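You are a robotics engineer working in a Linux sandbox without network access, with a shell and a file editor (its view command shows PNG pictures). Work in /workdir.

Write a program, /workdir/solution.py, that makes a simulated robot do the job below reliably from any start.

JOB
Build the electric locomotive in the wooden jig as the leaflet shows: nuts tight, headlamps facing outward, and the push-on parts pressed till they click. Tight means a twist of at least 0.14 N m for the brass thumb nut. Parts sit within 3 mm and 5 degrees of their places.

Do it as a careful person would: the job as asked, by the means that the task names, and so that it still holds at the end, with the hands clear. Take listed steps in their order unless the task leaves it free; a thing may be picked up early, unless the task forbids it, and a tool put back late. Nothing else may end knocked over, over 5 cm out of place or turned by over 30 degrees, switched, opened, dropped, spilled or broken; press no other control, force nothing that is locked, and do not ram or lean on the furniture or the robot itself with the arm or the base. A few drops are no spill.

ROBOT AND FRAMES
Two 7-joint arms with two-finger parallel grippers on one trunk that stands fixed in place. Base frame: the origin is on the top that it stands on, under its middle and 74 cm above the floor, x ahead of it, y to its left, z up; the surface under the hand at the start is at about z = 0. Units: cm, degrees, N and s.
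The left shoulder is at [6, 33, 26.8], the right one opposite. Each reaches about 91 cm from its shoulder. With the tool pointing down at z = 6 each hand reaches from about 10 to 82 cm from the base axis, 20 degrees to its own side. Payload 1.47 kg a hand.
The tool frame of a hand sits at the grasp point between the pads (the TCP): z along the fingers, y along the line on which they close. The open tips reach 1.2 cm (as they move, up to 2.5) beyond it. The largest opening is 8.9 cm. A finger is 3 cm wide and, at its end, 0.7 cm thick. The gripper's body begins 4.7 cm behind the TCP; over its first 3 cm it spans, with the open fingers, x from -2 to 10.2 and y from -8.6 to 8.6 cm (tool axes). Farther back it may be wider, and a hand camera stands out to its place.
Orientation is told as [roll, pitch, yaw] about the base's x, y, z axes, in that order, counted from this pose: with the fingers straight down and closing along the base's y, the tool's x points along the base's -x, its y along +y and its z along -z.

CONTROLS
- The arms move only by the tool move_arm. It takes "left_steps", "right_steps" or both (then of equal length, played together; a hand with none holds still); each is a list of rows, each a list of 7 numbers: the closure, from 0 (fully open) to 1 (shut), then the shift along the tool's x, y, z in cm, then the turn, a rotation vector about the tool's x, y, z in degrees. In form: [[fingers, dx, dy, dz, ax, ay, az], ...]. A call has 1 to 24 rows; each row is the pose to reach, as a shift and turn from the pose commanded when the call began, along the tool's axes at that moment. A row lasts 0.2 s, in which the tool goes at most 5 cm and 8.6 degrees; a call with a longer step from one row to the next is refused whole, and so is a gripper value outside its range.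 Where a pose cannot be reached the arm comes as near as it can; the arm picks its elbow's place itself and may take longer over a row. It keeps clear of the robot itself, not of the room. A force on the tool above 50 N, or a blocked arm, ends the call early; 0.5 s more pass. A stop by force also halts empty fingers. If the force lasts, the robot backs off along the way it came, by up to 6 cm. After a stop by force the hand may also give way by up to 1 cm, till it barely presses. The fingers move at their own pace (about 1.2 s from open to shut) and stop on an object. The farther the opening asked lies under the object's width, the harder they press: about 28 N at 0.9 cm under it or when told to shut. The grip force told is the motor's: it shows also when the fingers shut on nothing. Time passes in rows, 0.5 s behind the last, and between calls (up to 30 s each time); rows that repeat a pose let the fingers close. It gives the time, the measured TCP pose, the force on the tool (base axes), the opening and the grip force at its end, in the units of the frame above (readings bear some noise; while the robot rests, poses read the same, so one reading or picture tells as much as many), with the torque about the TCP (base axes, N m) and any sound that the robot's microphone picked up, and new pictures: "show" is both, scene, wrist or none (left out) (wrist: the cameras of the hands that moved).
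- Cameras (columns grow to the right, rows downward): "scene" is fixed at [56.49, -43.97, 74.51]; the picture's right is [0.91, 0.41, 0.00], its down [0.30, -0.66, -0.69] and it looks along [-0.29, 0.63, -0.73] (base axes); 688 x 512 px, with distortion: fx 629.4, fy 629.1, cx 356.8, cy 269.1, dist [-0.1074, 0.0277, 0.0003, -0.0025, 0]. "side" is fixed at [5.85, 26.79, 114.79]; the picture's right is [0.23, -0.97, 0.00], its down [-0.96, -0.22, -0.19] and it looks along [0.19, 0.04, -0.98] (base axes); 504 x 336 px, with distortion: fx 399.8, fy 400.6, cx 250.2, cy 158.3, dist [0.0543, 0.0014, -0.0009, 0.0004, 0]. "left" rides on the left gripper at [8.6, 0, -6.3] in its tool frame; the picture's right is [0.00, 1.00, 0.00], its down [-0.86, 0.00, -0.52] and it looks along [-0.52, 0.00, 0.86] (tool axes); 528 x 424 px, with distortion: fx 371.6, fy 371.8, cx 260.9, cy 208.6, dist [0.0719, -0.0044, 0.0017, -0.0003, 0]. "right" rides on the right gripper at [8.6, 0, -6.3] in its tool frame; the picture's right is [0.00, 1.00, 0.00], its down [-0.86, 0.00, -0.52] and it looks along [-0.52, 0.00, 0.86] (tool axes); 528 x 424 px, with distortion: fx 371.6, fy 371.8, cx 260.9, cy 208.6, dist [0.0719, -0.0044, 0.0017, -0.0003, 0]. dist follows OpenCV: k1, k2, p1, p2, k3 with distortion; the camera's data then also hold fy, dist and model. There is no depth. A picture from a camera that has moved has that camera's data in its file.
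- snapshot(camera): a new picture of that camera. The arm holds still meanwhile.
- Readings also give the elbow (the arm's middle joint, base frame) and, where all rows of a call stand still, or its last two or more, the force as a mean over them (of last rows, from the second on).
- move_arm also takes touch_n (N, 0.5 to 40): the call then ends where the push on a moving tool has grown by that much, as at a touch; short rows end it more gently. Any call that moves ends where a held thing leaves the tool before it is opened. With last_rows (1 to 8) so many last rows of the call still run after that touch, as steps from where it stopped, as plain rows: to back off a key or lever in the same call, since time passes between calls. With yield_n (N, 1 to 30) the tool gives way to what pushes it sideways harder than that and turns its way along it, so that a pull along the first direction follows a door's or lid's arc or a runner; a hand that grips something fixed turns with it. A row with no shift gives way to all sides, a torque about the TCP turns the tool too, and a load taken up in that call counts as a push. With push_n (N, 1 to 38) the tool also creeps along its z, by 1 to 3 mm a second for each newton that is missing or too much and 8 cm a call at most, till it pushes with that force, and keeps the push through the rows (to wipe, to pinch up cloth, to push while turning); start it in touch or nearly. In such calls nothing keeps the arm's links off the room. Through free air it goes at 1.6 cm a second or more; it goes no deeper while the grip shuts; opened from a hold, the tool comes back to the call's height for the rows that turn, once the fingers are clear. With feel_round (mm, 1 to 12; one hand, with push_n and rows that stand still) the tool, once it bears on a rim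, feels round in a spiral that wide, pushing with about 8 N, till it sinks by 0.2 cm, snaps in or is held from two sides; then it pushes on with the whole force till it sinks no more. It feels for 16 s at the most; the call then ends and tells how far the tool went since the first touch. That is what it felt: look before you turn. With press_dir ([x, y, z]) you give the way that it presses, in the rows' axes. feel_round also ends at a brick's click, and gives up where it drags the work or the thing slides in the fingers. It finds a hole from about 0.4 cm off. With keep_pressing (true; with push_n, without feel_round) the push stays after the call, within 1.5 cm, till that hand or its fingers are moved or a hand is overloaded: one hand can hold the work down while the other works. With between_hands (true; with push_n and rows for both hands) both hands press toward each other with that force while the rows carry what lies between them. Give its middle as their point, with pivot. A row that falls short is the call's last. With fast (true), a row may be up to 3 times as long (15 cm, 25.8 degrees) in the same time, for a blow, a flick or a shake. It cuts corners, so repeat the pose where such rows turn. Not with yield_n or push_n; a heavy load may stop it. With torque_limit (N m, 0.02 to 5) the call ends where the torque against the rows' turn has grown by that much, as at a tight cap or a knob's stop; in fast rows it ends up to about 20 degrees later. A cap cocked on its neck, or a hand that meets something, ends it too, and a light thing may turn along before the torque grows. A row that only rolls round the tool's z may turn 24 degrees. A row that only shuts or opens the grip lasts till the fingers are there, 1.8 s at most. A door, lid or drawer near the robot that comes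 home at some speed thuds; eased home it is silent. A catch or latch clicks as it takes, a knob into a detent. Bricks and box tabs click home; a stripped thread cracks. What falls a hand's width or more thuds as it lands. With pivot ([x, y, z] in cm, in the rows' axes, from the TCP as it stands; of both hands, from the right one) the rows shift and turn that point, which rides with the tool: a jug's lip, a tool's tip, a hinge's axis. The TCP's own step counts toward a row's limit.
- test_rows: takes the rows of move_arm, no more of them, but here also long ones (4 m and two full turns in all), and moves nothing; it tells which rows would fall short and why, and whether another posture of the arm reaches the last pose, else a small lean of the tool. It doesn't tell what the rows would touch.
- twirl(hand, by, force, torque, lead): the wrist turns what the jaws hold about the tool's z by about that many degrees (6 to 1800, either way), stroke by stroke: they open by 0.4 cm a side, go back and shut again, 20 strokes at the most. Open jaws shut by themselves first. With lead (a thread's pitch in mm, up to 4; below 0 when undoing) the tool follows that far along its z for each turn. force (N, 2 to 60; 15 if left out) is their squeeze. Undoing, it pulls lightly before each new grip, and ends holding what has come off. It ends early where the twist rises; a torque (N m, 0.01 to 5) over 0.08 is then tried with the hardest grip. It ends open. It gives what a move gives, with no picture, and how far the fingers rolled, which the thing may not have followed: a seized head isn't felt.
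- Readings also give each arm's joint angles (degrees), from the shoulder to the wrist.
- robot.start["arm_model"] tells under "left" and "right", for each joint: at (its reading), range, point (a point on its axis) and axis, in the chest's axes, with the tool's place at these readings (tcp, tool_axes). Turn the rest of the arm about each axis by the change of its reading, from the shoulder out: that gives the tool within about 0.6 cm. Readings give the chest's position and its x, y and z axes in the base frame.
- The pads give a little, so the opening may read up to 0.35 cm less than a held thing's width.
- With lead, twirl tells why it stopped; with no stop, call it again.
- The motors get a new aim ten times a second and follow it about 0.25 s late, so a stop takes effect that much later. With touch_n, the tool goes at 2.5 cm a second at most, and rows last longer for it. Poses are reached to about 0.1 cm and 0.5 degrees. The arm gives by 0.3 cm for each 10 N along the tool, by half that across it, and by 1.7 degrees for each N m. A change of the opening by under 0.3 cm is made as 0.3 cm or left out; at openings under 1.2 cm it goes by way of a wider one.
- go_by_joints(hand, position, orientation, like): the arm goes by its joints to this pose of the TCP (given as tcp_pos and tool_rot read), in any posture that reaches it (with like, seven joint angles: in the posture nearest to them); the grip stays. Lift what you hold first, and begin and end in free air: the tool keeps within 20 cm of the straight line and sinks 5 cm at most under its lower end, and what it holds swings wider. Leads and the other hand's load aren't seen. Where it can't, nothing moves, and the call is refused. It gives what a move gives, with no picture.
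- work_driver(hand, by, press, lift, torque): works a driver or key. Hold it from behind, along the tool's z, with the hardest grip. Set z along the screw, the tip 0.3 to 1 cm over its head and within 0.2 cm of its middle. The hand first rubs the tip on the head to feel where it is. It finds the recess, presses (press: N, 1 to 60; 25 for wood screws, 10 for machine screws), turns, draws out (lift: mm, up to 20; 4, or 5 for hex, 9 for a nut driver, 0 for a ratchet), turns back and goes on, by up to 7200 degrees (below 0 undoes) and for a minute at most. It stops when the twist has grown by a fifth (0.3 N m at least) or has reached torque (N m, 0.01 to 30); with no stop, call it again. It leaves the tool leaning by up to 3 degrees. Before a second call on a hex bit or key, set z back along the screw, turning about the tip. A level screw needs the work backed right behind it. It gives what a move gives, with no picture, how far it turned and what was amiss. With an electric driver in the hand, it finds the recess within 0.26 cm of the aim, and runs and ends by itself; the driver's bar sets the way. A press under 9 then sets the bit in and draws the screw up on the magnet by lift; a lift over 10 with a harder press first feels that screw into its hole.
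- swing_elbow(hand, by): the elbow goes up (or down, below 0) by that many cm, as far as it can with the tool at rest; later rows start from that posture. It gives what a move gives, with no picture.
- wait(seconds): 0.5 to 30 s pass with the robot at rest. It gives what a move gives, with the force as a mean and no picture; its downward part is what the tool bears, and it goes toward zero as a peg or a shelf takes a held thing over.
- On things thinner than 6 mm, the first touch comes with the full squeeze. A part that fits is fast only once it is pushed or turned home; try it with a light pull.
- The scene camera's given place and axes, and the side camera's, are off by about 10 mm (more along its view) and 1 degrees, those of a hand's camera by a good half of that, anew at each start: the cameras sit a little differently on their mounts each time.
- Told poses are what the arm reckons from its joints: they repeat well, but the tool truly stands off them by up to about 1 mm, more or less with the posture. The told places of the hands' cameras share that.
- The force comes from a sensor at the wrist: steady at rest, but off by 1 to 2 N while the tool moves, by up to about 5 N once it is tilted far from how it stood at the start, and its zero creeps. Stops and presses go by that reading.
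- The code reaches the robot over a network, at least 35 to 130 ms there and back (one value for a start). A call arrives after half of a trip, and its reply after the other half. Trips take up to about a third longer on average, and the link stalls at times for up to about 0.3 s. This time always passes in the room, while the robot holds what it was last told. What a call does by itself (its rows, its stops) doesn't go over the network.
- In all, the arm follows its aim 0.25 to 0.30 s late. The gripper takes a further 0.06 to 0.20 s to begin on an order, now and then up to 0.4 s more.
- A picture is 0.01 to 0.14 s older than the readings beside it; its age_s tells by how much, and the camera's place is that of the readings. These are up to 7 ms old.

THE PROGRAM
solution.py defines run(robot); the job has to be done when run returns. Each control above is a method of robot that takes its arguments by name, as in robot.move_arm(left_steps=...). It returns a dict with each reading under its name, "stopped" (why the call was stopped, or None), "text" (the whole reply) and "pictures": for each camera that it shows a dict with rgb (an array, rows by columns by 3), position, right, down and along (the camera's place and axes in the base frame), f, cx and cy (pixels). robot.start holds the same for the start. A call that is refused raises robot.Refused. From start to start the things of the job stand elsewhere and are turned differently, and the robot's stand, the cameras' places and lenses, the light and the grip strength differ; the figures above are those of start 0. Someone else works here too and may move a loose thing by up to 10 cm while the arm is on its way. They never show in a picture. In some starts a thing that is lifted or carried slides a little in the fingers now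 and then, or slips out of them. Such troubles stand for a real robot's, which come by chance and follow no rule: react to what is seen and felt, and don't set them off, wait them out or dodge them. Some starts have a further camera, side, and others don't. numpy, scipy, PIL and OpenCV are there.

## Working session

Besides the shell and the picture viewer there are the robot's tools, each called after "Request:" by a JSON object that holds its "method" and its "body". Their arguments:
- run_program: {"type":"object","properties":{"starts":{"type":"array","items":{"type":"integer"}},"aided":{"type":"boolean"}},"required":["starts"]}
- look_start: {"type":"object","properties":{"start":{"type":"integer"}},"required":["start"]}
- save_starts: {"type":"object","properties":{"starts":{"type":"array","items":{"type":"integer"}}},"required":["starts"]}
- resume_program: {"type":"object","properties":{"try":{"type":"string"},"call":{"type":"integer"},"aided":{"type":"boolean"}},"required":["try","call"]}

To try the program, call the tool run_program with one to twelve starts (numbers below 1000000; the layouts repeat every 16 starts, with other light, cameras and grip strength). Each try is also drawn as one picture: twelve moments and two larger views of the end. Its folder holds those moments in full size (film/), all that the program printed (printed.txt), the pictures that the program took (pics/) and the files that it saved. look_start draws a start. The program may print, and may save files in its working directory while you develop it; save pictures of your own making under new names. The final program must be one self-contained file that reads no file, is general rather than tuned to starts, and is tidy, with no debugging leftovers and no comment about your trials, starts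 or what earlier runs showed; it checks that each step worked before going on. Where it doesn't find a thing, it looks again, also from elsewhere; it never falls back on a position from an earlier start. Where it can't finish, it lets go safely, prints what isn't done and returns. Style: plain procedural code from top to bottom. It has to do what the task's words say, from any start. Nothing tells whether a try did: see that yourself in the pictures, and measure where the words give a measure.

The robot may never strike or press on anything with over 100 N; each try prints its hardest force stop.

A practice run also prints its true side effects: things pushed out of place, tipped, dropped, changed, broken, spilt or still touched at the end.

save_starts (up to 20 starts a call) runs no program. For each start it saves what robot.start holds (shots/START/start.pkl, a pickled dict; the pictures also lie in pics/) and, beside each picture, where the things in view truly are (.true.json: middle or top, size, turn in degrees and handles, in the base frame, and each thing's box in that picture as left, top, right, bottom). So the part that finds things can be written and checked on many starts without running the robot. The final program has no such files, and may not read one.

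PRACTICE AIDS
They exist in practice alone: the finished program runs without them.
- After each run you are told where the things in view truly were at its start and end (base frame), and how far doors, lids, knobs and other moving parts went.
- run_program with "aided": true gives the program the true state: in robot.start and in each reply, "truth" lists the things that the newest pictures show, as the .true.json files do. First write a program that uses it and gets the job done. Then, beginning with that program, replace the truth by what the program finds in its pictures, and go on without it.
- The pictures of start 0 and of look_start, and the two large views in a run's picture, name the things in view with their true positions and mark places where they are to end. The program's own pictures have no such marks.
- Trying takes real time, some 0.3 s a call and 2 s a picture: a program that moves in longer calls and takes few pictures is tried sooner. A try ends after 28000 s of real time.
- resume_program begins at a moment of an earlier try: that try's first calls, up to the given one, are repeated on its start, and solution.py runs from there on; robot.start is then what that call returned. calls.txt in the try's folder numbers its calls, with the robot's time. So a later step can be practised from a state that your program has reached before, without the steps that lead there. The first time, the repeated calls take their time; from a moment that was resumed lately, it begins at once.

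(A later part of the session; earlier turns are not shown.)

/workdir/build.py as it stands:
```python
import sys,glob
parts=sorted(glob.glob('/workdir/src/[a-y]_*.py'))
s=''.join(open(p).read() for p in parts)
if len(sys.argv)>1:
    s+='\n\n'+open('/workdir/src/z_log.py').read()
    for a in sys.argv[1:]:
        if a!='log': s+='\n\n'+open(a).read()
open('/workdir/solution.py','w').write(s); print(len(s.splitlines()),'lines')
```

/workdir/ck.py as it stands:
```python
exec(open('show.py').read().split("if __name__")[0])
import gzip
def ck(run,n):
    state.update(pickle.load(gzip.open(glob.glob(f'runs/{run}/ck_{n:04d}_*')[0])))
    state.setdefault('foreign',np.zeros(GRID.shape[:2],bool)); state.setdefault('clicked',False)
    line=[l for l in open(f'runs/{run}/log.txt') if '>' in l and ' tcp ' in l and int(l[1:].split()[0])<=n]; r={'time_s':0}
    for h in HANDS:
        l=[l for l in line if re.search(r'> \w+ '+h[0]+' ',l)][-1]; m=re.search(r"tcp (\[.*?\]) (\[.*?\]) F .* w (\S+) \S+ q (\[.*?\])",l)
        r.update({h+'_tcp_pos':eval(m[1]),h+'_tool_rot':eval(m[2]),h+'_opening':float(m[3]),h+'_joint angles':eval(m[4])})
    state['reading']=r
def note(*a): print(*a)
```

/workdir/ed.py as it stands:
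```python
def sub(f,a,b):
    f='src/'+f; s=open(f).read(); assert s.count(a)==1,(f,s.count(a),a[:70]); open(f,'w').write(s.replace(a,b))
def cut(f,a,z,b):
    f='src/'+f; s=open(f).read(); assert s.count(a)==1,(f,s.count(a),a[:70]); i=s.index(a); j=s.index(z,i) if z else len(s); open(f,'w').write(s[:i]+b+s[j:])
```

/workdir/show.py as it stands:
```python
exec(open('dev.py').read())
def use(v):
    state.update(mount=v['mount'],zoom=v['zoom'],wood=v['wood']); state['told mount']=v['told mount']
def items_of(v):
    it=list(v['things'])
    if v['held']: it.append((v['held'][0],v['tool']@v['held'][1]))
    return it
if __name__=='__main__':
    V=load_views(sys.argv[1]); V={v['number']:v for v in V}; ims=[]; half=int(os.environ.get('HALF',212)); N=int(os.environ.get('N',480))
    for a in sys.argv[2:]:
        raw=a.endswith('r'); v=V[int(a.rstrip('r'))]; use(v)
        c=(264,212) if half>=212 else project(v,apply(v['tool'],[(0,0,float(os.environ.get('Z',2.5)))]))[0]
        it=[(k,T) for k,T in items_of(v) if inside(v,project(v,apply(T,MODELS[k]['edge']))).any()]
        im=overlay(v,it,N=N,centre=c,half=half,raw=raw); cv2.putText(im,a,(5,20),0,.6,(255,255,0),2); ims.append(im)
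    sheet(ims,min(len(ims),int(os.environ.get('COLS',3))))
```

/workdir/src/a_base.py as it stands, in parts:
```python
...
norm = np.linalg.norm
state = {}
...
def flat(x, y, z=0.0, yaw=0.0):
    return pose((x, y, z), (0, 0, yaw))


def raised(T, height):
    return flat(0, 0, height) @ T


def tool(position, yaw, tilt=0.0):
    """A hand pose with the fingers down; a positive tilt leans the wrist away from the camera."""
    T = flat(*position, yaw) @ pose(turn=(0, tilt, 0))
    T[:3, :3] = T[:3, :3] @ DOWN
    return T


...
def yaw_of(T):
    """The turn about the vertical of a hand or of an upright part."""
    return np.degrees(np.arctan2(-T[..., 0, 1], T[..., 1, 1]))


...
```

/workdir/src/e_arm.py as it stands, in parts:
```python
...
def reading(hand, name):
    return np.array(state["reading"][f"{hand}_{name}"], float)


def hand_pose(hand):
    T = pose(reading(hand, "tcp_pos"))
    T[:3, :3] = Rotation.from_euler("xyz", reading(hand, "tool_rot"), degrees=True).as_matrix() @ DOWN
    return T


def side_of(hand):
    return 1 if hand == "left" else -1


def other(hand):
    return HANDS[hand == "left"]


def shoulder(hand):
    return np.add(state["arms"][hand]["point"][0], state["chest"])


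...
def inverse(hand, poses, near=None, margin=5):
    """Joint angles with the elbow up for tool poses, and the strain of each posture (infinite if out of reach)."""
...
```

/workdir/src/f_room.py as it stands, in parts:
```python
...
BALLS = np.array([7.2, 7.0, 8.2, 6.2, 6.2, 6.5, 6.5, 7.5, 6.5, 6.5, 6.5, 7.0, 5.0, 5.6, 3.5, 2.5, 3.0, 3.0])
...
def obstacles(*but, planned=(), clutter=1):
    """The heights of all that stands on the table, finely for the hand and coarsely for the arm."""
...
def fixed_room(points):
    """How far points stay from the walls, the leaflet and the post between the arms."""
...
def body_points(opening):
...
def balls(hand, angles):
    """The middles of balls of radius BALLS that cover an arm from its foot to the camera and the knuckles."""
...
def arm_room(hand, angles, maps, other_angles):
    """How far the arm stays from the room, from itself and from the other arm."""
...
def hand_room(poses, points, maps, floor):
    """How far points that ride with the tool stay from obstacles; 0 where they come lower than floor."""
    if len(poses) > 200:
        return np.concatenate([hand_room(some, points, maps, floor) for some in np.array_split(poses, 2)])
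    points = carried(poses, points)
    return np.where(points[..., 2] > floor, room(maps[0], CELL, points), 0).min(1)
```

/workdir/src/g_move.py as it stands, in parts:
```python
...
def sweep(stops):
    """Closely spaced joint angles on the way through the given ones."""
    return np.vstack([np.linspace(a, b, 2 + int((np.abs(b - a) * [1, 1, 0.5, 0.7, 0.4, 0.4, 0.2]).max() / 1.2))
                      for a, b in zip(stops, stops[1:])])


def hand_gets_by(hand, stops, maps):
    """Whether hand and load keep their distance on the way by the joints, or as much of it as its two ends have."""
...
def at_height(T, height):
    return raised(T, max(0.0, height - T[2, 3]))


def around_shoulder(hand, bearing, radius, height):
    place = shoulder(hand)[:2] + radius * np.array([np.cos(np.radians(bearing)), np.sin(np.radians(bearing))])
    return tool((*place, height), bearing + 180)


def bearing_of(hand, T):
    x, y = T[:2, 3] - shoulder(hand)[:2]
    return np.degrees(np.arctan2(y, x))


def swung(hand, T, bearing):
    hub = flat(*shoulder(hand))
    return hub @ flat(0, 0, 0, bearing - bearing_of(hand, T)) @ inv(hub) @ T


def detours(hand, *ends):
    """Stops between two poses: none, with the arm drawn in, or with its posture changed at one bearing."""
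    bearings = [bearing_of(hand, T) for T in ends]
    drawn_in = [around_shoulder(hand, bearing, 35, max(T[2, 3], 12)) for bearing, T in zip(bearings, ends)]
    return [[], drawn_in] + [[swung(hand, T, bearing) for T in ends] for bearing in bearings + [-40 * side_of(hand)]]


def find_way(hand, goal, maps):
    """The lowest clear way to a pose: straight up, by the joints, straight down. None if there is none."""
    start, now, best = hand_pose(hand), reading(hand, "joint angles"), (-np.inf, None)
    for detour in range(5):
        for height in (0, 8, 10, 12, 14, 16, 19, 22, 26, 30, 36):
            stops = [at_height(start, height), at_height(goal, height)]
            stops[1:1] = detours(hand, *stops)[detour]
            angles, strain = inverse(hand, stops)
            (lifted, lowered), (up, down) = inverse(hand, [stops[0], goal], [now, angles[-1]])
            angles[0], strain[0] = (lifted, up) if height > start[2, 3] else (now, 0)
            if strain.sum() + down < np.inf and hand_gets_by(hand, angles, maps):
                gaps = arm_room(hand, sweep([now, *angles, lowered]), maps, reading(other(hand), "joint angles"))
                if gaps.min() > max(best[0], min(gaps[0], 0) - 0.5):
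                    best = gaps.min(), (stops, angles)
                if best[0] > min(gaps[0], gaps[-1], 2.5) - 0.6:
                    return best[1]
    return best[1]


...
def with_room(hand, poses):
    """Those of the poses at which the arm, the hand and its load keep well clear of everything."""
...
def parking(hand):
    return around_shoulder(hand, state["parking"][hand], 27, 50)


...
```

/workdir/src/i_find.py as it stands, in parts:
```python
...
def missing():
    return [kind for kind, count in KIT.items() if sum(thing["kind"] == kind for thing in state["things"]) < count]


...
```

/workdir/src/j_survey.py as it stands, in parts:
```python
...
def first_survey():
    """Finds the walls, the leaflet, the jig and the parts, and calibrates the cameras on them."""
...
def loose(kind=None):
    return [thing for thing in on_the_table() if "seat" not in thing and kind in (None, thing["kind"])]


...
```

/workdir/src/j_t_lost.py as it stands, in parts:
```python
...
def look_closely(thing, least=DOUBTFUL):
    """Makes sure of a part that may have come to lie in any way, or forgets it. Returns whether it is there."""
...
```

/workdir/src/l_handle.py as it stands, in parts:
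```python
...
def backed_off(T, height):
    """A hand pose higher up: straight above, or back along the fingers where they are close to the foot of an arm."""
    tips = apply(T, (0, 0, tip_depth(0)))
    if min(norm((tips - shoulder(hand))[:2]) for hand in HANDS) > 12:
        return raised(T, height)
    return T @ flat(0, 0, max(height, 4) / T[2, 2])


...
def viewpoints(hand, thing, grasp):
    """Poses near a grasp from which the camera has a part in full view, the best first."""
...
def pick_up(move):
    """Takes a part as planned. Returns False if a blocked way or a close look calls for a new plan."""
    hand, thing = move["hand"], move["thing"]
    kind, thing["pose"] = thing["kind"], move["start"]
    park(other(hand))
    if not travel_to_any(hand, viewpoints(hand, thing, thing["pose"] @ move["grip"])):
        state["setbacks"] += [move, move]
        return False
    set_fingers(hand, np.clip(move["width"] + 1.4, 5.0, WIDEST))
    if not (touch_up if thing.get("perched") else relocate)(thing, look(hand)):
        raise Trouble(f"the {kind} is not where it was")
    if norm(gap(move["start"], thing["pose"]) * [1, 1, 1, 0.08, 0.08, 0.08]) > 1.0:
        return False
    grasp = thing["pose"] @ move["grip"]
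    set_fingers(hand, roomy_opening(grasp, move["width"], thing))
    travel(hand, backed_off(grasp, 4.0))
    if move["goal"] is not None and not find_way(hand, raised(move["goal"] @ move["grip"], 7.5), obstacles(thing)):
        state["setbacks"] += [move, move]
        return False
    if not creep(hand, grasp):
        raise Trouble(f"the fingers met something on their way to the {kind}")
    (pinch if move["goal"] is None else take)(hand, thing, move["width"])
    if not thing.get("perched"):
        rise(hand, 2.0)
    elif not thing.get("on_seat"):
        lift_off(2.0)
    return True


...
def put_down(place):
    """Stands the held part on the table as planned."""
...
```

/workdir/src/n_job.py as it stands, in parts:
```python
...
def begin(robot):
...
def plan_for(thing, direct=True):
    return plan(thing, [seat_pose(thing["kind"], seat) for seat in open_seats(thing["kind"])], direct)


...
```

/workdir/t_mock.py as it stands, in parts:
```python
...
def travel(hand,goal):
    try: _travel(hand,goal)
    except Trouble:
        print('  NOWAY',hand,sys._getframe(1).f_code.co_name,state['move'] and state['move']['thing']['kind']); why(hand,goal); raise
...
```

```bash
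cd /workdir; cat > e1.py <<'F'
exec(open('ed.py').read())
sub('g_move.py','''    """Stops between two poses: none, with the arm drawn in, or with its posture changed at one bearing."""
    bearings = [bearing_of(hand, T) for T in ends]
    drawn_in = [around_shoulder(hand, bearing, 35, max(T[2, 3], 12)) for bearing, T in zip(bearings, ends)]
    return [[], drawn_in] + [[swung(hand, T, bearing) for T in ends] for bearing in bearings + [-40 * side_of(hand)]]
''','''    """Stops between two poses: none, with the arm drawn in, with its posture changed at one bearing, or folded up."""
    bearings = [bearing_of(hand, T) for T in ends]
    drawn_in, folded_up = ([around_shoulder(hand, bearing, radius, max(T[2, 3], height)) for bearing, T in zip(bearings, ends)]
                           for radius, height in ((35, 12), (17, 26)))
    changed = [[swung(hand, T, bearing) for T in ends] for bearing in bearings + [-40 * side_of(hand)]]
    return [[], drawn_in, *changed, folded_up]
''')
sub('g_move.py','for detour in range(5):','for detour in range(6):')
F
python e1.py; cat > t.py <<'F'
exec(open('ck.py').read())
for n in (657,690,702):
    ck('025_start33',n)
    hand='left'; maps=obstacles()
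    start,now=hand_pose(hand),reading(hand,'joint angles')
    for goal in (parking(hand), tool((29,19,10),0)):
      w=find_way(hand,goal,maps); print(n, w and w[1].round())
      for detour in (5,):
        for height in (0,16,30,36):
            stops = [at_height(start, height), at_height(goal, height)]
            stops[1:1] = detours(hand, *stops)[detour]
            angles, strain = inverse(hand, stops)
            (lifted, lowered), (up, down) = inverse(hand, [stops[0], goal], [now, angles[-1]])
            angles[0], strain[0] = (lifted, up) if height > start[2, 3] else (now, 0)
            gaps = arm_room(hand, sweep([now, *angles, lowered]), maps, reading(other(hand), "joint angles"))
            print(detour,height,strain,round(down,1),hand_gets_by(hand, angles, maps),gaps[[0,-1]],round(gaps.min(),1),gaps.argmin(),len(gaps))
F
python t.py
```

```text
657 None
5 0 [0.   0.31 0.   0.  ] 0.0 False [5.  6.5] -4.2 60 181
5 16 [0.87 0.31 0.   0.  ] 0.0 True [5.  6.5] -4.2 60 181
5 30 [0.36 0.03 0.   0.  ] 0.0 True [5.  6.5] -3.6 59 180
5 36 [0.26 0.   0.   0.  ] 0.0 True [5.  6.5] -2.6 64 185
657 None
5 0 [0.   0.31 0.31 1.22] 1.2 False [5.  6.5] -4.8 64 150
5 16 [0.87 0.31 0.31 0.73] 1.2 True [5.  6.5] -4.8 64 149
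5 30 [0.36 0.03 0.03 0.19] 1.2 True [5.  6.5] -4.3 63 156
5 36 [0.26 0.   0.   0.19] 1.2 True [5.  6.5] -3.1 68 167
690 None
5 0 [0.   0.31 0.   0.  ] 0.0 False [4.85 6.5 ] -4.2 50 171
5 16 [0.98 0.31 0.   0.  ] 0.0 True [4.85 6.5 ] -4.2 54 175
5 30 [0.17 0.03 0.   0.  ] 0.0 True [4.85 6.5 ] -3.7 59 180
5 36 [0.12 0.   0.   0.  ] 0.0 True [4.85 6.5 ] -2.6 65 186
690 None
5 0 [0.   0.31 0.31 1.22] 1.2 False [4.85 6.5 ] -4.8 54 140
5 16 [0.98 0.31 0.31 0.73] 1.2 True [4.85 6.5 ] -4.8 58 143
5 30 [0.17 0.03 0.03 0.19] 1.2 True [4.85 6.5 ] -4.3 63 156
5 36 [0.12 0.   0.   0.19] 1.2 True [4.85 6.5 ] -3.1 69 168
702 None
5 0 [0.   0.31 0.   0.  ] 0.0 True [2.45 6.5 ] -4.3 40 161
5 16 [0.   0.31 0.   0.  ] 0.0 True [2.45 6.5 ] -4.3 40 161
5 30 [0.22 0.03 0.   0.  ] 0.0 True [2.45 6.5 ] -3.8 47 168
5 36 [0.04 0.   0.   0.  ] 0.0 True [2.45 6.5 ] -2.7 55 176
702 None
5 0 [0.   0.31 0.31 1.22] 1.2 True [2.45 6.5 ] -4.8 44 130
5 16 [0.   0.31 0.31 0.73] 1.2 True [2.45 6.5 ] -4.8 44 129
5 30 [0.22 0.03 0.03 0.19] 1.2 True [2.45 6.5 ] -4.3 51 144
5 36 [0.04 0.   0.   0.19] 1.2 True [2.45 6.5 ] -3.1 59 158
```

```bash
cd /workdir; cat > t.py <<'F'
exec(open('ck.py').read())
ck('025_start33',702); hand='left'; maps=obstacles(); oq=reading('right','joint angles')
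for r in (17,19,20,21,22,23,24):
  for z in (14,20,26,36,50):
    out=[]
    for yaw in (180,90):
        P=[around_shoulder(hand,b,r,z)@flat(0,0,0,yaw-180) for b in range(-120,-50,5)]
        q,s=inverse(hand,P); own=balls(hand,q); g=arm_room(hand,q,maps,oq)
        fr=fixed_room(own[:,5:13])-BALLS[5:13]
        h=hand_room(np.array(P),body_points(8.89),maps,1).min()
        out+=[round(s.max(),1),round(g.min(),1),int(fr.min(0).argmin()+5),round(float(h),1),'|']
    print(r,z,*out)
F
python t.py
```

```text
17 14 inf -5.3 6 2.5 | inf -5.3 6 2.5 |
17 20 1.2 -5.3 6 2.5 | 1.2 -5.3 6 2.5 |
17 26 0.3 -4.8 6 2.5 | 0.3 -4.8 6 2.5 |
17 36 0.0 -3.1 6 2.5 | 0.0 -3.1 6 2.5 |
17 50 0.0 1.6 6 2.5 | 0.0 1.6 6 2.5 |
19 14 2.1 -3.4 6 1.2 | 2.1 -3.4 6 2.5 |
19 20 1.0 -4.0 6 1.2 | 1.0 -4.0 6 2.5 |
19 26 0.2 -3.7 6 1.2 | 0.2 -3.7 6 2.5 |
19 36 0.0 -2.1 6 1.2 | 0.0 -2.1 6 2.5 |
19 50 0.0 2.7 6 1.2 | 0.0 2.7 6 2.5 |
20 14 1.9 -2.4 6 0.2 | 1.9 -2.4 6 2.4 |
20 20 0.9 -3.2 6 0.2 | 0.9 -3.2 6 2.4 |
20 26 0.2 -3.0 6 0.2 | 0.2 -3.0 6 2.4 |
20 36 0.0 -1.5 6 0.2 | 0.0 -1.5 6 2.4 |
20 50 0.0 3.2 6 0.2 | 0.0 3.2 6 2.4 |
21 14 1.7 -1.3 6 0.0 | 1.7 -1.3 6 1.4 |
21 20 0.8 -2.4 6 0.0 | 0.8 -2.4 6 1.4 |
21 26 0.2 -2.3 6 0.0 | 0.2 -2.3 6 1.4 |
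21 36 0.0 -0.9 6 0.0 | 0.0 -0.9 6 1.4 |
21 50 0.0 3.0 11 0.0 | 0.0 3.0 11 1.4 |
22 14 1.5 -0.2 6 0.0 | 1.5 -0.2 6 0.4 |
22 20 0.7 -1.5 6 0.0 | 0.7 -1.5 6 0.4 |
22 26 0.1 -1.6 6 0.0 | 0.1 -1.6 6 0.4 |
22 36 0.0 -0.2 6 0.0 | 0.0 -0.2 6 0.4 |
22 50 0.0 2.0 11 0.0 | 0.0 2.0 11 0.4 |
23 14 1.3 1.0 6 0.0 | 1.3 1.0 6 0.0 |
23 20 0.6 -0.6 6 0.0 | 0.6 -0.6 6 0.0 |
23 26 0.1 -0.8 6 0.0 | 0.1 -0.8 6 0.0 |
23 36 0.0 0.4 6 0.0 | 0.0 0.4 6 0.0 |
23 50 0.0 1.0 11 0.0 | 0.0 1.0 11 0.0 |
24 14 1.2 0.0 11 0.0 | 1.2 0.0 11 0.0 |
24 20 0.5 0.0 11 0.0 | 0.5 0.0 11 0.0 |
24 26 0.1 -0.0 6 0.0 | 0.1 -0.0 6 0.0 |
24 36 0.0 0.0 11 0.0 | 0.0 0.0 11 0.0 |
24 50 0.0 0.0 11 0.0 | 0.0 0.0 11 0.0 |
```

```bash
cd /workdir; sed -i 's/((35, 12), (17, 26))/((35, 12), (18, 52))/' src/g_move.py; cat > t.py <<'F'
exec(open('ck.py').read())
for n in (657,690,702):
    ck('025_start33',n)
    hand='left'; maps=obstacles()
    start,now=hand_pose(hand),reading(hand,'joint angles')
    for goal in (parking(hand), tool((29,19,10),0)):
      w=find_way(hand,goal,maps); print(n, w and w[1].round().astype(int).tolist())
ck('025_start33',646); t=loose('speaker')[0]; t0=time.time(); m=plan_for(t); print(time.time()-t0); G=m['start']@m['grip']
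V=viewpoints('left',t,G); print(len(with_room('left',V)), [find_way('left',g,obstacles()) is not None for g in with_room('left',V)[:5]])
F
python t.py
```

```text
657 None
657 None
690 None
690 None
702 [[155, -86, -24, 172, -39, 91, 84], [107, -41, 0, 100, 0, 121, 0], [-30, -41, 0, 100, 0, 121, 0], [-30, -29, 0, 98, 0, 111, 0]]
702 [[155, -86, -24, 172, -39, 91, 84], [107, -41, 0, 100, 0, 121, 0], [31, -41, 0, 100, 0, 121, 0], [31, -40, 0, 157, 0, 62, -149]]
6.449256181716919
22 [False, False, True, True, True]
```

```bash
cd /workdir; cat > e1.py <<'F'
exec(open('ed.py').read())
sub('l_handle.py','''    travel(hand, backed_off(grasp, 4.0))
    if move["goal"] is not None and not find_way(hand, raised(move["goal"] @ move["grip"], 7.5), obstacles(thing)):
        state["setbacks"] += [move, move]
''','''    seen_from = hand_pose(hand)
    travel(hand, backed_off(grasp, 4.0))
    if move["goal"] is not None and not find_way(hand, raised(move["goal"] @ move["grip"], 7.5), obstacles(thing)):
        state["setbacks"] += [move, move]
        travel(hand, seen_from)
''')
F
python e1.py; cat > x_a.py <<'F'
def run(robot):
    begin(robot)
    try:
        first_survey(); print('jig', state['things'][0]['pose'][:3,3], yaw_of(state['things'][0]['pose']), missing())
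        for thing in loose('lamp'):
            if norm(thing['pose'][:2,3]-shoulder('right')[:2])<14:
                for k in range(3):
                    move=state['move']=plan_for(thing,direct=False)
                    if pick_up(move):
                        put_down(move['goal']); print('moved'); break
                look_closely(thing); print(thing['pose'])
    except Exception: print(_tb.format_exc()[-400:])
F
python build.py x_a.py; cat src/j_survey.py
```

```text
2700 lines


# ---------------------------------------------------------------- looking the table over

# Where the cameras go, 42 cm up: x, y, yaw and tilt. Those of the second round need to know where the walls are.
LOOKOUTS = dict(left=[(33, 33, 180, 5), (34, 4, 140, 8), (50, 4, 150, 30), (52, 34, 180, 30), (33, 36, 70, 10)],
                right=[(33, -33, 180, 5), (30, -8, 210, 8), (50, -4, 210, 30), (52, -34, 180, 30), (42, -54, 150, 22)])
FAR_LOOKOUTS = [(46, 56, 215, 25), (22, 66, 245, 15), (50, 76, 225, 30), (20, 86, 255, 28)]


def tour(hand, lookouts, shift):
    """Pictures from those of the lookouts, moved by a shift, that the arm can get to."""
    park(other(hand))
    set_fingers(hand, WIDEST)
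    views = []
    for x, y, yaw, tilt in lookouts:
        goal = camera_at(hand, (x - shift, y + shift, 42), yaw + 3 * shift, tilt)
        if find_way(hand, goal, obstacles()):
            travel(hand, goal)
            views.append(look(hand))
    return views


def whole_tour(shift):
    return tour("right", LOOKOUTS["right"], shift) + tour("left", LOOKOUTS["left"] + FAR_LOOKOUTS, shift)


def from_the_shoulders():
    return np.min([norm(GRID - shoulder(hand)[:2], axis=-1) for hand in HANDS], 0)


def work_area():
    reach = from_the_shoulders()
    return (GRID < state["walls"]).all(-1) & (GRID[..., 0] > -8) & (norm(GRID, axis=-1) > 5.5) & (reach > 7) & (reach < 84)


def map_clutter(views, where):
    """Enters the heights of whatever the views show there that is no known thing."""
    cover(views, surroundings())
    heights = np.zeros(where.shape, np.float32)
    for patch in patches(views, where & (fixed_room(np.insert(GRID, 2, 0.9, -1)) > 0)):
        if len(patch) * CELL ** 2 > 1.5:
            levels = np.arange(1.0, TALLEST_PART)
            solid = np.cumprod(tally(views, patch[:, None] * [1, 1, 0] + levels[:, None] * UP)[1] == 0, axis=1)
            heights[cells(patch)] = solid.sum(1) + 1
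    seen = np.zeros(where.shape, bool)
    seen[where] = tally(views, np.insert(GRID[where], 2, 0, 1))[0] > 0
    state["clutter"] = np.where(seen, heights, state["clutter"])


def first_survey():
    """Finds the walls, the leaflet, the jig and the parts, and calibrates the cameras on them."""
    for hand in HANDS:
        T = around_shoulder(hand, 0, 33, 33)
        jump(hand, T, inverse(hand, T)[0][0])
    views = []
    for hand in HANDS[::-1]:
        own = tour(hand, LOOKOUTS[hand], 0)
        find_fingers(own)
        state["wood"][hand] = learn_wood(own)
        views += own
    calibrate(views, [], (4, 3, 2, 1.5))
    state["walls"] = find_walls(views)
    views += tour("left", FAR_LOOKOUTS, 0)
    state["walls"] = find_walls(views)
    jig = find_jig(views, 0.5) or find_jig(views + whole_tour(6), 0.3)
    if not jig:
        raise Trouble("the jig is not in sight")
    state.update(things=[jig], leaflet=find_leaflet(views, *state["walls"]), clutter=np.float32(6) * work_area(),
                 foreign=np.interp(norm(GRID - jig["pose"][:2, 3], axis=-1), (45, 70), (0, 1)))
    recognise(views, work_area(), as_laid_out)
    calibrate(views, state["things"], (4, 3, 2, 1.5))
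    map_clutter(views, work_area())
    for hand in HANDS:
        choose_parking(hand)


def loose(kind=None):
    return [thing for thing in on_the_table() if "seat" not in thing and kind in (None, thing["kind"])]


def forget(thing):
    state["things"] = [known for known in state["things"] if known is not thing]
```

Request:
{"method": "run_program", "body": {"starts": [36,20,38]}}

```text
start 36: the program ran to its end; ended at 129 s after 73 calls; force stops 0; side effects: none; picture: runs/030_start36/film.png
truly, at the start (base frame, cm): cast chassis block middle [45.0, 4.0, 2.8], turned -93.0 degrees; red driving wheelset middle [18.8, 3.5, 1.4], turned -98.0 degrees; red driving wheelset middle [32.6, 17.1, 1.4], turned -70.0 degrees; twin-worm motor middle [21.8, 16.1, 1.0], turned 142.0 degrees; black footplate middle [40.8, -22.2, 1.1], turned -89.0 degrees; round ballast disc middle [30.5, 23.9, 0.7], turned 97.0 degrees; round ballast disc middle [13.8, 14.7, 0.7], turned 69.0 degrees; locomotive cab middle [24.6, -7.0, 2.6], turned 80.0 degrees; red bonnet middle [50.2, -46.6, 2.0], turned -110.0 degrees; red bonnet middle [35.8, -39.6, 2.0], turned -152.0 degrees; hook coupling middle [62.0, 21.6, 0.8], turned 61.0 degrees; hook coupling middle [35.4, 35.5, 0.8], turned 109.0 degrees; brass thumb nut middle [18.8, 26.3, 0.6], turned -41.0 degrees; brass thumb nut middle [39.3, 14.5, 0.6], turned 153.0 degrees; green decoder board middle [24.4, 2.6, 0.9], turned 169.0 degrees; small loudspeaker middle [48.0, 30.1, 0.7], turned 22.0 degrees
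truly, at the end (base frame, cm): cast chassis block middle [45.0, 4.0, 2.8], turned -93.0 degrees; red driving wheelset middle [18.8, 3.5, 1.4], turned -98.0 degrees; red driving wheelset middle [32.6, 17.1, 1.4], turned -70.0 degrees; twin-worm motor middle [21.8, 16.1, 1.0], turned 142.0 degrees; black footplate middle [40.8, -22.2, 1.1], turned -89.0 degrees; round ballast disc middle [30.5, 23.9, 0.7], turned 97.0 degrees; round ballast disc middle [13.8, 14.7, 0.7], turned 69.0 degrees; locomotive cab middle [24.6, -7.0, 2.6], turned 80.0 degrees; red bonnet middle [50.2, -46.6, 2.0], turned -110.0 degrees; red bonnet middle [35.8, -39.6, 2.0], turned -152.0 degrees; hook coupling middle [35.4, 35.5, 0.8], turned 109.0 degrees; brass thumb nut middle [18.8, 26.3, 0.6], turned -41.0 degrees; brass thumb nut middle [39.3, 14.5, 0.6], turned 153.0 degrees; green decoder board middle [24.4, 2.6, 0.9], turned 169.0 degrees; small loudspeaker middle [48.0, 30.1, 0.7], turned 22.0 degrees; grey cab roof middle [62.6, -39.1, 1.4], turned -167.0 degrees
jig [32.05 -7.98 -0.  ] 90.10672846381571 []
moved
[[-0.47  0.   -0.88 45.75]
 [-0.88  0.    0.47 18.79]
 [ 0.    1.    0.    0.65]
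 [ 0.    0.    0.    1.  ]]

start 20: the program ran to its end; ended at 129 s after 70 calls; force stops 0; side effects: none; picture: runs/030_start20/film.png
truly, at the start (base frame, cm): cast chassis block middle [45.0, 4.0, 2.8], turned -93.0 degrees; red driving wheelset middle [18.8, 3.5, 1.4], turned -98.0 degrees; red driving wheelset middle [32.6, 17.1, 1.4], turned -70.0 degrees; twin-worm motor middle [21.8, 16.1, 1.0], turned 142.0 degrees; black footplate middle [40.8, -22.2, 1.1], turned -89.0 degrees; round ballast disc middle [30.5, 23.9, 0.7], turned 97.0 degrees; round ballast disc middle [13.8, 14.7, 0.7], turned 69.0 degrees; locomotive cab middle [24.6, -7.0, 2.6], turned 80.0 degrees; red bonnet middle [50.2, -46.6, 2.0], turned -110.0 degrees; red bonnet middle [35.8, -39.6, 2.0], turned -152.0 degrees; hook coupling middle [62.0, 21.6, 0.8], turned 61.0 degrees; hook coupling middle [35.4, 35.5, 0.8], turned 109.0 degrees; brass thumb nut middle [18.8, 26.3, 0.6], turned -41.0 degrees; brass thumb nut middle [39.3, 14.5, 0.6], turned 153.0 degrees; green decoder board middle [24.4, 2.6, 0.9], turned 169.0 degrees; small loudspeaker middle [48.0, 30.1, 0.7], turned 22.0 degrees
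truly, at the end (base frame, cm): cast chassis block middle [45.0, 4.0, 2.8], turned -93.0 degrees; red driving wheelset middle [18.8, 3.5, 1.4], turned -98.0 degrees; red driving wheelset middle [32.6, 17.1, 1.4], turned -70.0 degrees; twin-worm motor middle [21.8, 16.1, 1.0], turned 142.0 degrees; black footplate middle [40.8, -22.2, 1.1], turned -89.0 degrees; round ballast disc middle [30.5, 23.9, 0.7], turned 97.0 degrees; round ballast disc middle [13.8, 14.7, 0.7], turned 69.0 degrees; locomotive cab middle [24.6, -7.0, 2.6], turned 80.0 degrees; red bonnet middle [50.2, -46.6, 2.0], turned -110.0 degrees; red bonnet middle [35.8, -39.6, 2.0], turned -152.0 degrees; hook coupling middle [62.0, 21.6, 0.8], turned 61.0 degrees; hook coupling middle [35.4, 35.5, 0.8], turned 109.0 degrees; brass thumb nut middle [18.8, 26.3, 0.6], turned -41.0 degrees; brass thumb nut middle [39.3, 14.5, 0.6], turned 153.0 degrees; green decoder board middle [24.4, 2.6, 0.9], turned 169.0 degrees; small loudspeaker middle [48.0, 30.1, 0.7], turned 22.0 degrees
jig [31.98 -7.99 -0.03] 90.08168906961522 []
moved
[[ -0.46  -0.    -0.89  50.95]
 [ -0.89  -0.     0.46 -32.49]
 [ -0.     1.    -0.     0.57]
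 [  0.     0.     0.     1.  ]]

start 38: the program ran to its end; ended at 57 s after 40 calls; force stops 0; side effects: none; picture: runs/030_start38/film.png
truly, at the start (base frame, cm): cast chassis block middle [43.6, 21.0, 2.8], turned 173.0 degrees; red driving wheelset middle [41.4, 11.7, 1.4], turned -120.0 degrees; red driving wheelset middle [26.9, 27.0, 1.4], turned -108.0 degrees; twin-worm motor middle [61.4, 23.2, 1.0], turned 172.0 degrees; black footplate middle [25.7, -12.3, 1.1], turned 175.0 degrees; round ballast disc middle [17.2, 30.9, 0.7], turned 69.0 degrees; round ballast disc middle [13.8, 10.6, 0.7], turned -22.0 degrees; locomotive cab middle [36.6, -42.7, 2.6], turned 139.0 degrees; red bonnet middle [26.3, -27.8, 2.0], turned -79.0 degrees; red bonnet middle [35.1, -23.8, 2.0], turned 33.0 degrees; hook coupling middle [27.1, -4.3, 0.8], turned 79.0 degrees; hook coupling middle [27.7, 16.6, 0.8], turned 160.0 degrees; brass thumb nut middle [57.3, 29.6, 0.6], turned -24.0 degrees; brass thumb nut middle [27.5, 34.4, 0.6], turned 45.0 degrees; green decoder board middle [37.7, 50.3, 0.9], turned -39.0 degrees; small loudspeaker middle [41.0, 37.6, 0.7], turned -69.0 degrees
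truly, at the end (base frame, cm): cast chassis block middle [43.6, 21.0, 2.8], turned 173.0 degrees; red driving wheelset middle [41.4, 11.7, 1.4], turned -120.0 degrees; red driving wheelset middle [26.9, 27.0, 1.4], turned -108.0 degrees; twin-worm motor middle [61.4, 23.2, 1.0], turned 172.0 degrees; black footplate middle [25.7, -12.3, 1.1], turned 175.0 degrees; round ballast disc middle [17.2, 30.9, 0.7], turned 69.0 degrees; round ballast disc middle [13.8, 10.6, 0.7], turned -22.0 degrees; locomotive cab middle [36.6, -42.7, 2.6], turned 139.0 degrees; red bonnet middle [26.3, -27.8, 2.0], turned -79.0 degrees; red bonnet middle [35.1, -23.8, 2.0], turned 33.0 degrees; hook coupling middle [27.1, -4.3, 0.8], turned 79.0 degrees; hook coupling middle [27.7, 16.6, 0.8], turned 160.0 degrees; brass thumb nut middle [57.3, 29.6, 0.6], turned -24.0 degrees; brass thumb nut middle [27.5, 34.4, 0.6], turned 45.0 degrees; green decoder board middle [37.7, 50.3, 0.9], turned -39.0 degrees; small loudspeaker middle [41.0, 37.6, 0.7], turned -69.0 degrees
jig [32.    1.96 -0.03] 90.10395817567723 []
```

```bash
cd /workdir; cat src/d_fit.py src/h_map.py
```

```text
# ---------------------------------------------------------------- fitting models to pictures

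def told_pose(picture):
    T = pose(picture["position"])
    T[:3, :3] = Rotation.from_matrix(np.array([picture[k] for k in ("right", "down", "along")]).T).as_matrix()
    return T


def make_view(hand, picture, opening):
    return dict(hand=hand, rgb=np.ascontiguousarray(picture["rgb"], np.uint8), opening=opening,
                tool=told_pose(picture) @ inv(state["told mount"][hand]),
                focal=np.array([picture["f"], picture.get("fy", picture["f"])]),
                centre=np.array([picture["cx"], picture["cy"]]), dist=np.array(picture.get("dist", np.zeros(5)), float))


def focal(view):
    return view["focal"] * state["zoom"][view["hand"]]


def camera(view):
    return view["tool"] @ state["mount"][view["hand"]]


def project(view, points):
    """Pixels of points in the base frame; those behind or far beside the camera land outside the picture."""
    q = apply(inv(camera(view)), points)
    x, y = (np.clip(q[..., k] / np.maximum(q[..., 2], 1e-3), -1.5, 1.5) for k in (0, 1))
    k1, k2, p1, p2, k3 = view["dist"]
    r = x * x + y * y
    stretch = 1 + r * (k1 + r * (k2 + r * k3))
    u = x * stretch + 2 * p1 * x * y + p2 * (r + 2 * x * x)
    v = y * stretch + 2 * p2 * x * y + p1 * (r + 2 * y * y)
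    return np.stack([u, v], -1) * focal(view) + view["centre"]


def ground(view, pixels, height=0.0):
    """Where the rays through pixels meet a level plane."""
    lens = np.eye(3)
    lens[[0, 1], [0, 1]], lens[:2, 2] = focal(view), view["centre"]
    xy = cv2.undistortPoints(np.array(pixels, float).reshape(-1, 1, 2), lens, view["dist"]).reshape(-1, 2)
    C = camera(view)
    rays = np.c_[xy, np.ones(len(xy))] @ C[:3, :3].T
    return C[:3, 3] + rays * ((height - C[2, 3]) / np.minimum(rays[:, 2:], -1e-3))


def inside(view, pixels, margin=2):
    return ((pixels > margin) & (pixels < np.array(view["rgb"].shape[1::-1]) - 1 - margin)).all(-1)


def sample(image, pixels):
    grid = pixels.astype(np.float32).reshape(-1, pixels.shape[-2], 2)
    found = cv2.remap(image, grid, None, cv2.INTER_LINEAR, borderMode=cv2.BORDER_REPLICATE)
    return found.reshape(pixels.shape[:-1] + image.shape[2:])


def tip_depth(opening):
    """How far the fingertips reach beyond the TCP."""
    return np.sqrt(5.5 ** 2 - (opening / 2 - 0.9) ** 2) - 3.0


def finger_poses(view):
    shift = (0, view["opening"] / 2, tip_depth(view["opening"]))
    return [view["tool"] @ flat(0, 0, 0, yaw) @ pose(shift) for yaw in (0, 180)]


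def in_sight(view, points, blockers):
    """Which points in the base frame lie in the picture, behind neither the fingers nor other things."""
    eye = camera(view)[:3, 3]
    pixels = project(view, points)
    seen = inside(view, pixels, 4)
    if "screened" in view:
        seen[seen] = view["screened"][tuple(pixels[seen, ::-1].astype(int).T)] == 0
    for kind, T in list(blockers) + [("finger", F) for F in finger_poses(view)]:
        back = inv(T)
        seen[seen] = ~hidden(MODELS[kind], apply(back, points[seen]), apply(back, eye))
    return seen


def thinned(chosen, most):
    return chosen[np.linspace(0, len(chosen) - 1, most).astype(int)] if len(chosen) > most else chosen


def visible_edges(view, model, T, blockers=(), most=900):
    eye = apply(inv(T), camera(view)[:3, 3])
    ray = unit(eye - model["edge"])
    a, b = (model["side_a"] * ray).sum(1), (model["side_b"] * ray).sum(1)
    facing = np.where(model["sharp"], (a > 0) | (b > 0), a * b < 0) & (np.abs((model["along"] * ray).sum(1)) < 0.96)
    chosen = thinned(np.flatnonzero(facing), most)
    chosen = chosen[in_sight(view, apply(T, model["edge"][chosen]), blockers)]
    return chosen[~hidden(model, model["edge"][chosen], eye, model["owner"][chosen])]


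def contrast(view):
    """The picture as brightness and two strengthened colour differences."""
    if "contrast" not in view:
        mix = np.array([[0.4, 0.45, 0.15], [1.3, -1.3, 0], [0, 0.9, -0.9]], np.float32)
        image = cv2.transform(view["rgb"].astype(np.float32), mix)
        image[..., 1:] = cv2.GaussianBlur(image[..., 1:], (0, 0), 0.7)
        view["contrast"] = image
    return view["contrast"]


def edge_offsets(view, points, along, reach):
    """Searches across edges: the distance in pixels to the likeliest step, its strength and the way across."""
    pixels = project(view, points)
    tangent = unit(project(view, points + 0.02 * along) - pixels)
    across = np.c_[-tangent[:, 1], tangent[:, 0]]
    steps = np.arange(-reach - 1.5, reach + 1.6, 0.5)
    line = pixels[:, None] + steps[:, None] * across[:, None]
    profile = sum(sample(contrast(view), line + side * tangent[:, None]) for side in (-1.2, 0, 1.2)) / 3
    slope = norm(profile[:, 3:] - profile[:, :-3], axis=2)
    before, peak, after = slope[:, :-2], slope[:, 1:-1], slope[:, 2:]
    spot = steps[2:-3] + 0.25 + 0.25 * (after - before) / np.maximum(2 * peak - before - after, 1e-3)
    strength = peak / (profile[:, 2:-3, 0] + 45)
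    merit = np.where((peak >= before) & (peak > after), np.minimum(strength, 0.2) * np.exp(-(spot / reach) ** 2), 0)
    best = np.arange(len(points)), merit.argmax(1)
    found = merit[best] > 0
    return np.where(found, spot[best], reach), strength[best] * found, across


def pixel_rates(view, points, across, frame):
    """Pixels that points move across their edges for each cm and degree that they move in the axes of a frame."""
    C = camera(view)
    q = apply(inv(C), points)
    n = across * focal(view) / q[:, 2:]
    rate = np.c_[n, -(n * q[:, :2]).sum(1) / q[:, 2]] @ C[:3, :3].T @ frame[:3, :3]
    return np.c_[rate, np.radians(np.cross(apply(inv(frame), points), rate))]


def trust(strength):
    return np.clip((strength - 0.03) / 0.07, 0, 1)


def solve_robustly(rates, offsets, weights, reach, stiffness, away):
    """The step that fits most edges, held by a spring towards where the estimate began."""
    step = np.zeros(rates.shape[1])
    for scale in (reach, reach / 2, reach / 3, reach / 4):
        w = weights / (1 + ((offsets - rates @ step) / max(scale, 0.35)) ** 2) ** 2
        information = rates.T @ (rates * w[:, None]) + stiffness
        step = np.linalg.solve(information, rates.T @ (w * offsets) - stiffness @ away)
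    return step


def refine(solids, views, spread, reaches, blockers=(), most=900, axes=np.eye(4)):
    """Fits the edges of pairs of kind and pose to views, moving all of them as one.

    spread is how far they may shift and turn along the given axes, reaches how many pixels each round searches.
    Returns the change of pose and the share of the visible edges that the pictures show.
    """
    frame, change, away = axes.copy(), np.eye(4), np.zeros(6)
    frame[:3, 3] = np.mean([middle(kind, T) for kind, T in solids], 0)
    stiffness = np.diag(np.array(spread, float) ** -2)
    for turn, reach in enumerate(reaches):
        moved = [(kind, change @ T) for kind, T in solids]
        if turn in (0, len(reaches) - 2):
            chosen = [(view, k, visible_edges(view, MODELS[kind], T, moved[:k] + moved[k + 1:] + list(blockers), most))
                      for view in views for k, (kind, T) in enumerate(moved)]
        rows = []
        for view, k, i in chosen:
            model, T = MODELS[moved[k][0]], moved[k][1]
            if len(i) > 5:
                points = apply(T, model["edge"][i])
                offsets, strength, across = edge_offsets(view, points, model["along"][i] @ T[:3, :3].T, reach)
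                rows.append(np.c_[pixel_rates(view, points, across, frame), offsets, trust(strength),
                                  model["length"][i] / model["length"][i].mean()])
        if not rows:
            return change, 0.0
        rates, offsets, trusted, lengths = (np.vstack(rows)[:, k] for k in (slice(6), 6, 7, 8))
        step = solve_robustly(rates, offsets, trusted * lengths, reach, stiffness, away)
        away += step
        change = frame @ pose(step[:3], step[3:]) @ inv(frame) @ change
    leeway = 0.7 + 0.02 * norm(rates[:, :3], axis=1)
    return change, np.average(trusted * np.exp(-((offsets - rates @ step) / leeway) ** 2), weights=lengths)


def calibrate(views, things, reaches):
    """Fits the cameras' mounts and focal lengths, together with the things' poses, to those things and the fingers."""
    count = 14 + 6 * (len(things) + len(views))
    spread = np.r_[np.tile([0.6, 0.6, 1.2, 0.6, 0.6, 0.6, 0.006], 2), np.tile([2, 2, 0.03, 0.05, 0.05, 10], len(things)),
                   np.tile([0.04, 0.04, 0.04, 0.06, 0.06, 0.06], len(views))]
    away = np.zeros(count)
    away[:14] = np.ravel([np.r_[gap(state["told mount"][h], state["mount"][h]), state["zoom"][h] - 1] for h in HANDS])
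    for reach in reaches:
        rates, facts = [], []
        for v, view in enumerate(views, len(things)):
            seen = [(t, thing["kind"], thing["pose"]) for t, thing in enumerate(things)]
            for t, kind, T in seen + [(None, "finger", F) for F in finger_poses(view)]:
                model = MODELS[kind]
                i = visible_edges(view, model, T, most=1500 if kind == "jig" else 400)
                if len(i) < 10:
                    continue
                points = apply(T, model["edge"][i])
                offsets, strength, across = edge_offsets(view, points, model["along"][i] @ T[:3, :3].T, reach)
                block, first = np.zeros((len(i), count), np.float32), 7 * HANDS.index(view["hand"])
                block[:, first:first + 6] = -pixel_rates(view, points, across, camera(view))
                block[:, first + 6] = ((project(view, points) - view["centre"]) * across).sum(1)
                if t is not None:
                    block[:, 14 + 6 * t:20 + 6 * t] = pixel_rates(view, points, across, pose(T[:3, 3]))
                    block[:, 14 + 6 * v:20 + 6 * v] = -pixel_rates(view, points, across, view["tool"])
                rates.append(block)
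                facts.append(np.c_[offsets, trust(strength) * (0.1 if t is None else 1)])
        step = solve_robustly(np.vstack(rates), *np.vstack(facts).T, reach, np.diag(spread ** -2), away)
        away += step
        for hand, change in zip(HANDS, step[:14].reshape(2, 7)):
            state["mount"][hand] = state["mount"][hand] @ pose(change[:3], change[3:6])
            state["zoom"][hand] += change[6]
        changes = [pose(change[:3], change[3:]) for change in step[14:].reshape(-1, 6)]
        for thing, change in zip(things, changes):
            here = pose(thing["pose"][:3, 3])
            thing["pose"] = here @ change @ inv(here) @ thing["pose"]
        for view, change in zip(views, changes[len(things):]):
            view["tool"] = view["tool"] @ change


# ---------------------------------------------------------------- telling the table from what stands on it

def tints(view):
    """The picture as logarithms of brightness, yellowness and redness."""
    logs = np.log(cv2.GaussianBlur(view["rgb"].astype(np.float32), (0, 0), 0.7) + 4)
    return cv2.transform(logs, np.array([[0, 1, 0], [0, 1, -1], [1, -1.3, 0.3]], np.float32))


def learn_wood(views):
    """The commonest yellowish tint in one camera's pictures."""
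    found = np.vstack([tints(view)[:280:4, ::4].reshape(-1, 3) for view in views])
    found = found[(found[:, 1] > 0.24) & (found[:, 0] > 4.0)]
    middle = np.median(found, 0)
    for width in (3, 2, 1, 1, 1):
        middle = np.median(found[(np.abs(found - middle) < np.array([0.5, 0.06, 0.02]) * width).all(1)], 0)
    return middle


def silhouette(view, solids):
    """Which pixels the given pairs of kind and pose cover."""
    mask = np.zeros(view["rgb"].shape[:2], np.uint8)
    for kind, T in solids:
        corners = MODELS[kind]["corners"]
        pixels = np.rint(8 * project(view, apply(T, np.vstack(corners)))).astype(np.int32)
        for solid in np.split(pixels, np.cumsum([len(c) for c in corners])[:-1]):
            cv2.fillConvexPoly(mask, cv2.convexHull(solid), 1, shift=3)
    return mask


def finger_mask(view):
    return silhouette(view, [("finger", F) for F in finger_poses(view)])


def find_fingers(views):
    """Shifts a camera's mount until the fingers cover what stays dark in all its pictures."""
    hand = views[0]["hand"]
    brightest = np.max([view["rgb"][220:-10, :, 1] for view in views], 0)
    dark = cv2.threshold(brightest, 0, 1, cv2.THRESH_BINARY_INV + cv2.THRESH_OTSU)[1]

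    def mismatch(shift):
        state["mount"][hand] = state["told mount"][hand] @ pose(shift)
        return np.count_nonzero(finger_mask(views[0])[220:-10] != dark)
    options = dict(initial_simplex=np.vstack([np.zeros(3), 0.5 * np.eye(3)]), xatol=0.02, fatol=20)
    mismatch(minimize(mismatch, np.zeros(3), method="Nelder-Mead", options=options).x)


def colours(view):
    """Tints as differences from the table's, with its light and shade taken out; also marks the bare table."""
    if "colours" not in view:
        found = tints(view) - state["wood"][view["hand"]].astype(np.float32)
        light, yellow, red = cv2.split(found)
        glare = np.clip(view["rgb"][..., 0] - np.float32(215), 0, None) / 40
        alike = (yellow > -0.1 - 0.04 * glare) & (yellow < 0.17) & (red < 0.1) & (red > -0.045 - 0.06 * glare)
        alike &= cv2.morphologyEx(light, cv2.MORPH_GRADIENT, np.ones((5, 5), np.uint8)) < 0.3
        weight = (alike & (light > -0.9)).astype(np.float32)
        total, count = (cv2.GaussianBlur(cv2.resize(a, None, fx=0.25, fy=0.25, interpolation=cv2.INTER_AREA), (0, 0), 5)
                        for a in (weight * light, weight))
        found[..., 0] -= cv2.resize((total - 0.001) / (count + 0.01), light.shape[::-1])
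        found[view["rgb"][..., 1] > 246, 1:] = np.nan
        view["fingers"] = view["covered"] = cv2.dilate(finger_mask(view), np.ones((7, 7), np.uint8)) > 0
        bare = alike & (found[..., 0] > -0.45) & (found[..., 0] < 0.25) & ~view["fingers"]
        view["bare"] = cv2.medianBlur(bare.astype(np.uint8), 3) > 0
        view["colours"] = found
    return view["colours"]


def fits(found, limits):
    """Whether colours lie within a paint's limits. Glare has no tint and is judged by its brightness."""
    return ~((found < limits[..., 0::2]) | (found > limits[..., 1::2])).any(-1)


def lookup(view, points):
    """Which points a view shows, and their rows and columns."""
    pixels = project(view, points)
    column, row = (np.rint(pixels[..., k]).astype(np.int32).clip(0, view["rgb"].shape[1 - k] - 1) for k in (0, 1))
    shown = inside(view, pixels) & ~view["fingers"][row, column]
    if "depth" in view:
        shown &= norm(points - camera(view)[:3, 3], axis=-1) < view["depth"][row, column] + 0.1
    return shown, (row, column)


def tally(views, points, mask="bare"):
    """In how many views each point is seen, and in how many of them it lies within a mask."""
    seen, within = np.zeros((2,) + points.shape[:-1], np.uint8)
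    for view in views:
        colours(view)
        shown, pixels = lookup(view, points)
        shown &= norm(points - camera(view)[:3, 3], axis=-1) < 85
        seen += shown
        within += shown & view[mask][pixels]
    return seen, within


FLOOR = np.dstack([GRID, np.zeros(GRID.shape[:2])])[::2, ::2]


def largest_patch(mask):
    mask = cv2.morphologyEx(mask.astype(np.uint8), cv2.MORPH_OPEN, np.ones((7, 7), np.uint8))
    labels = cv2.connectedComponents(mask)[1]
    return (labels == np.bincount(labels.ravel(), mask.ravel()).argmax()) & (mask > 0)


def find_walls(views):
    """How far ahead and to the left the table is known to reach."""
    top = largest_patch(tally(views, FLOOR)[1] > 0)
    return FLOOR[top.sum(1) > 24, 0, 0].max(initial=55) - 0.5, FLOOR[0, top.sum(0) > 24, 1].max(initial=50) - 0.5
```

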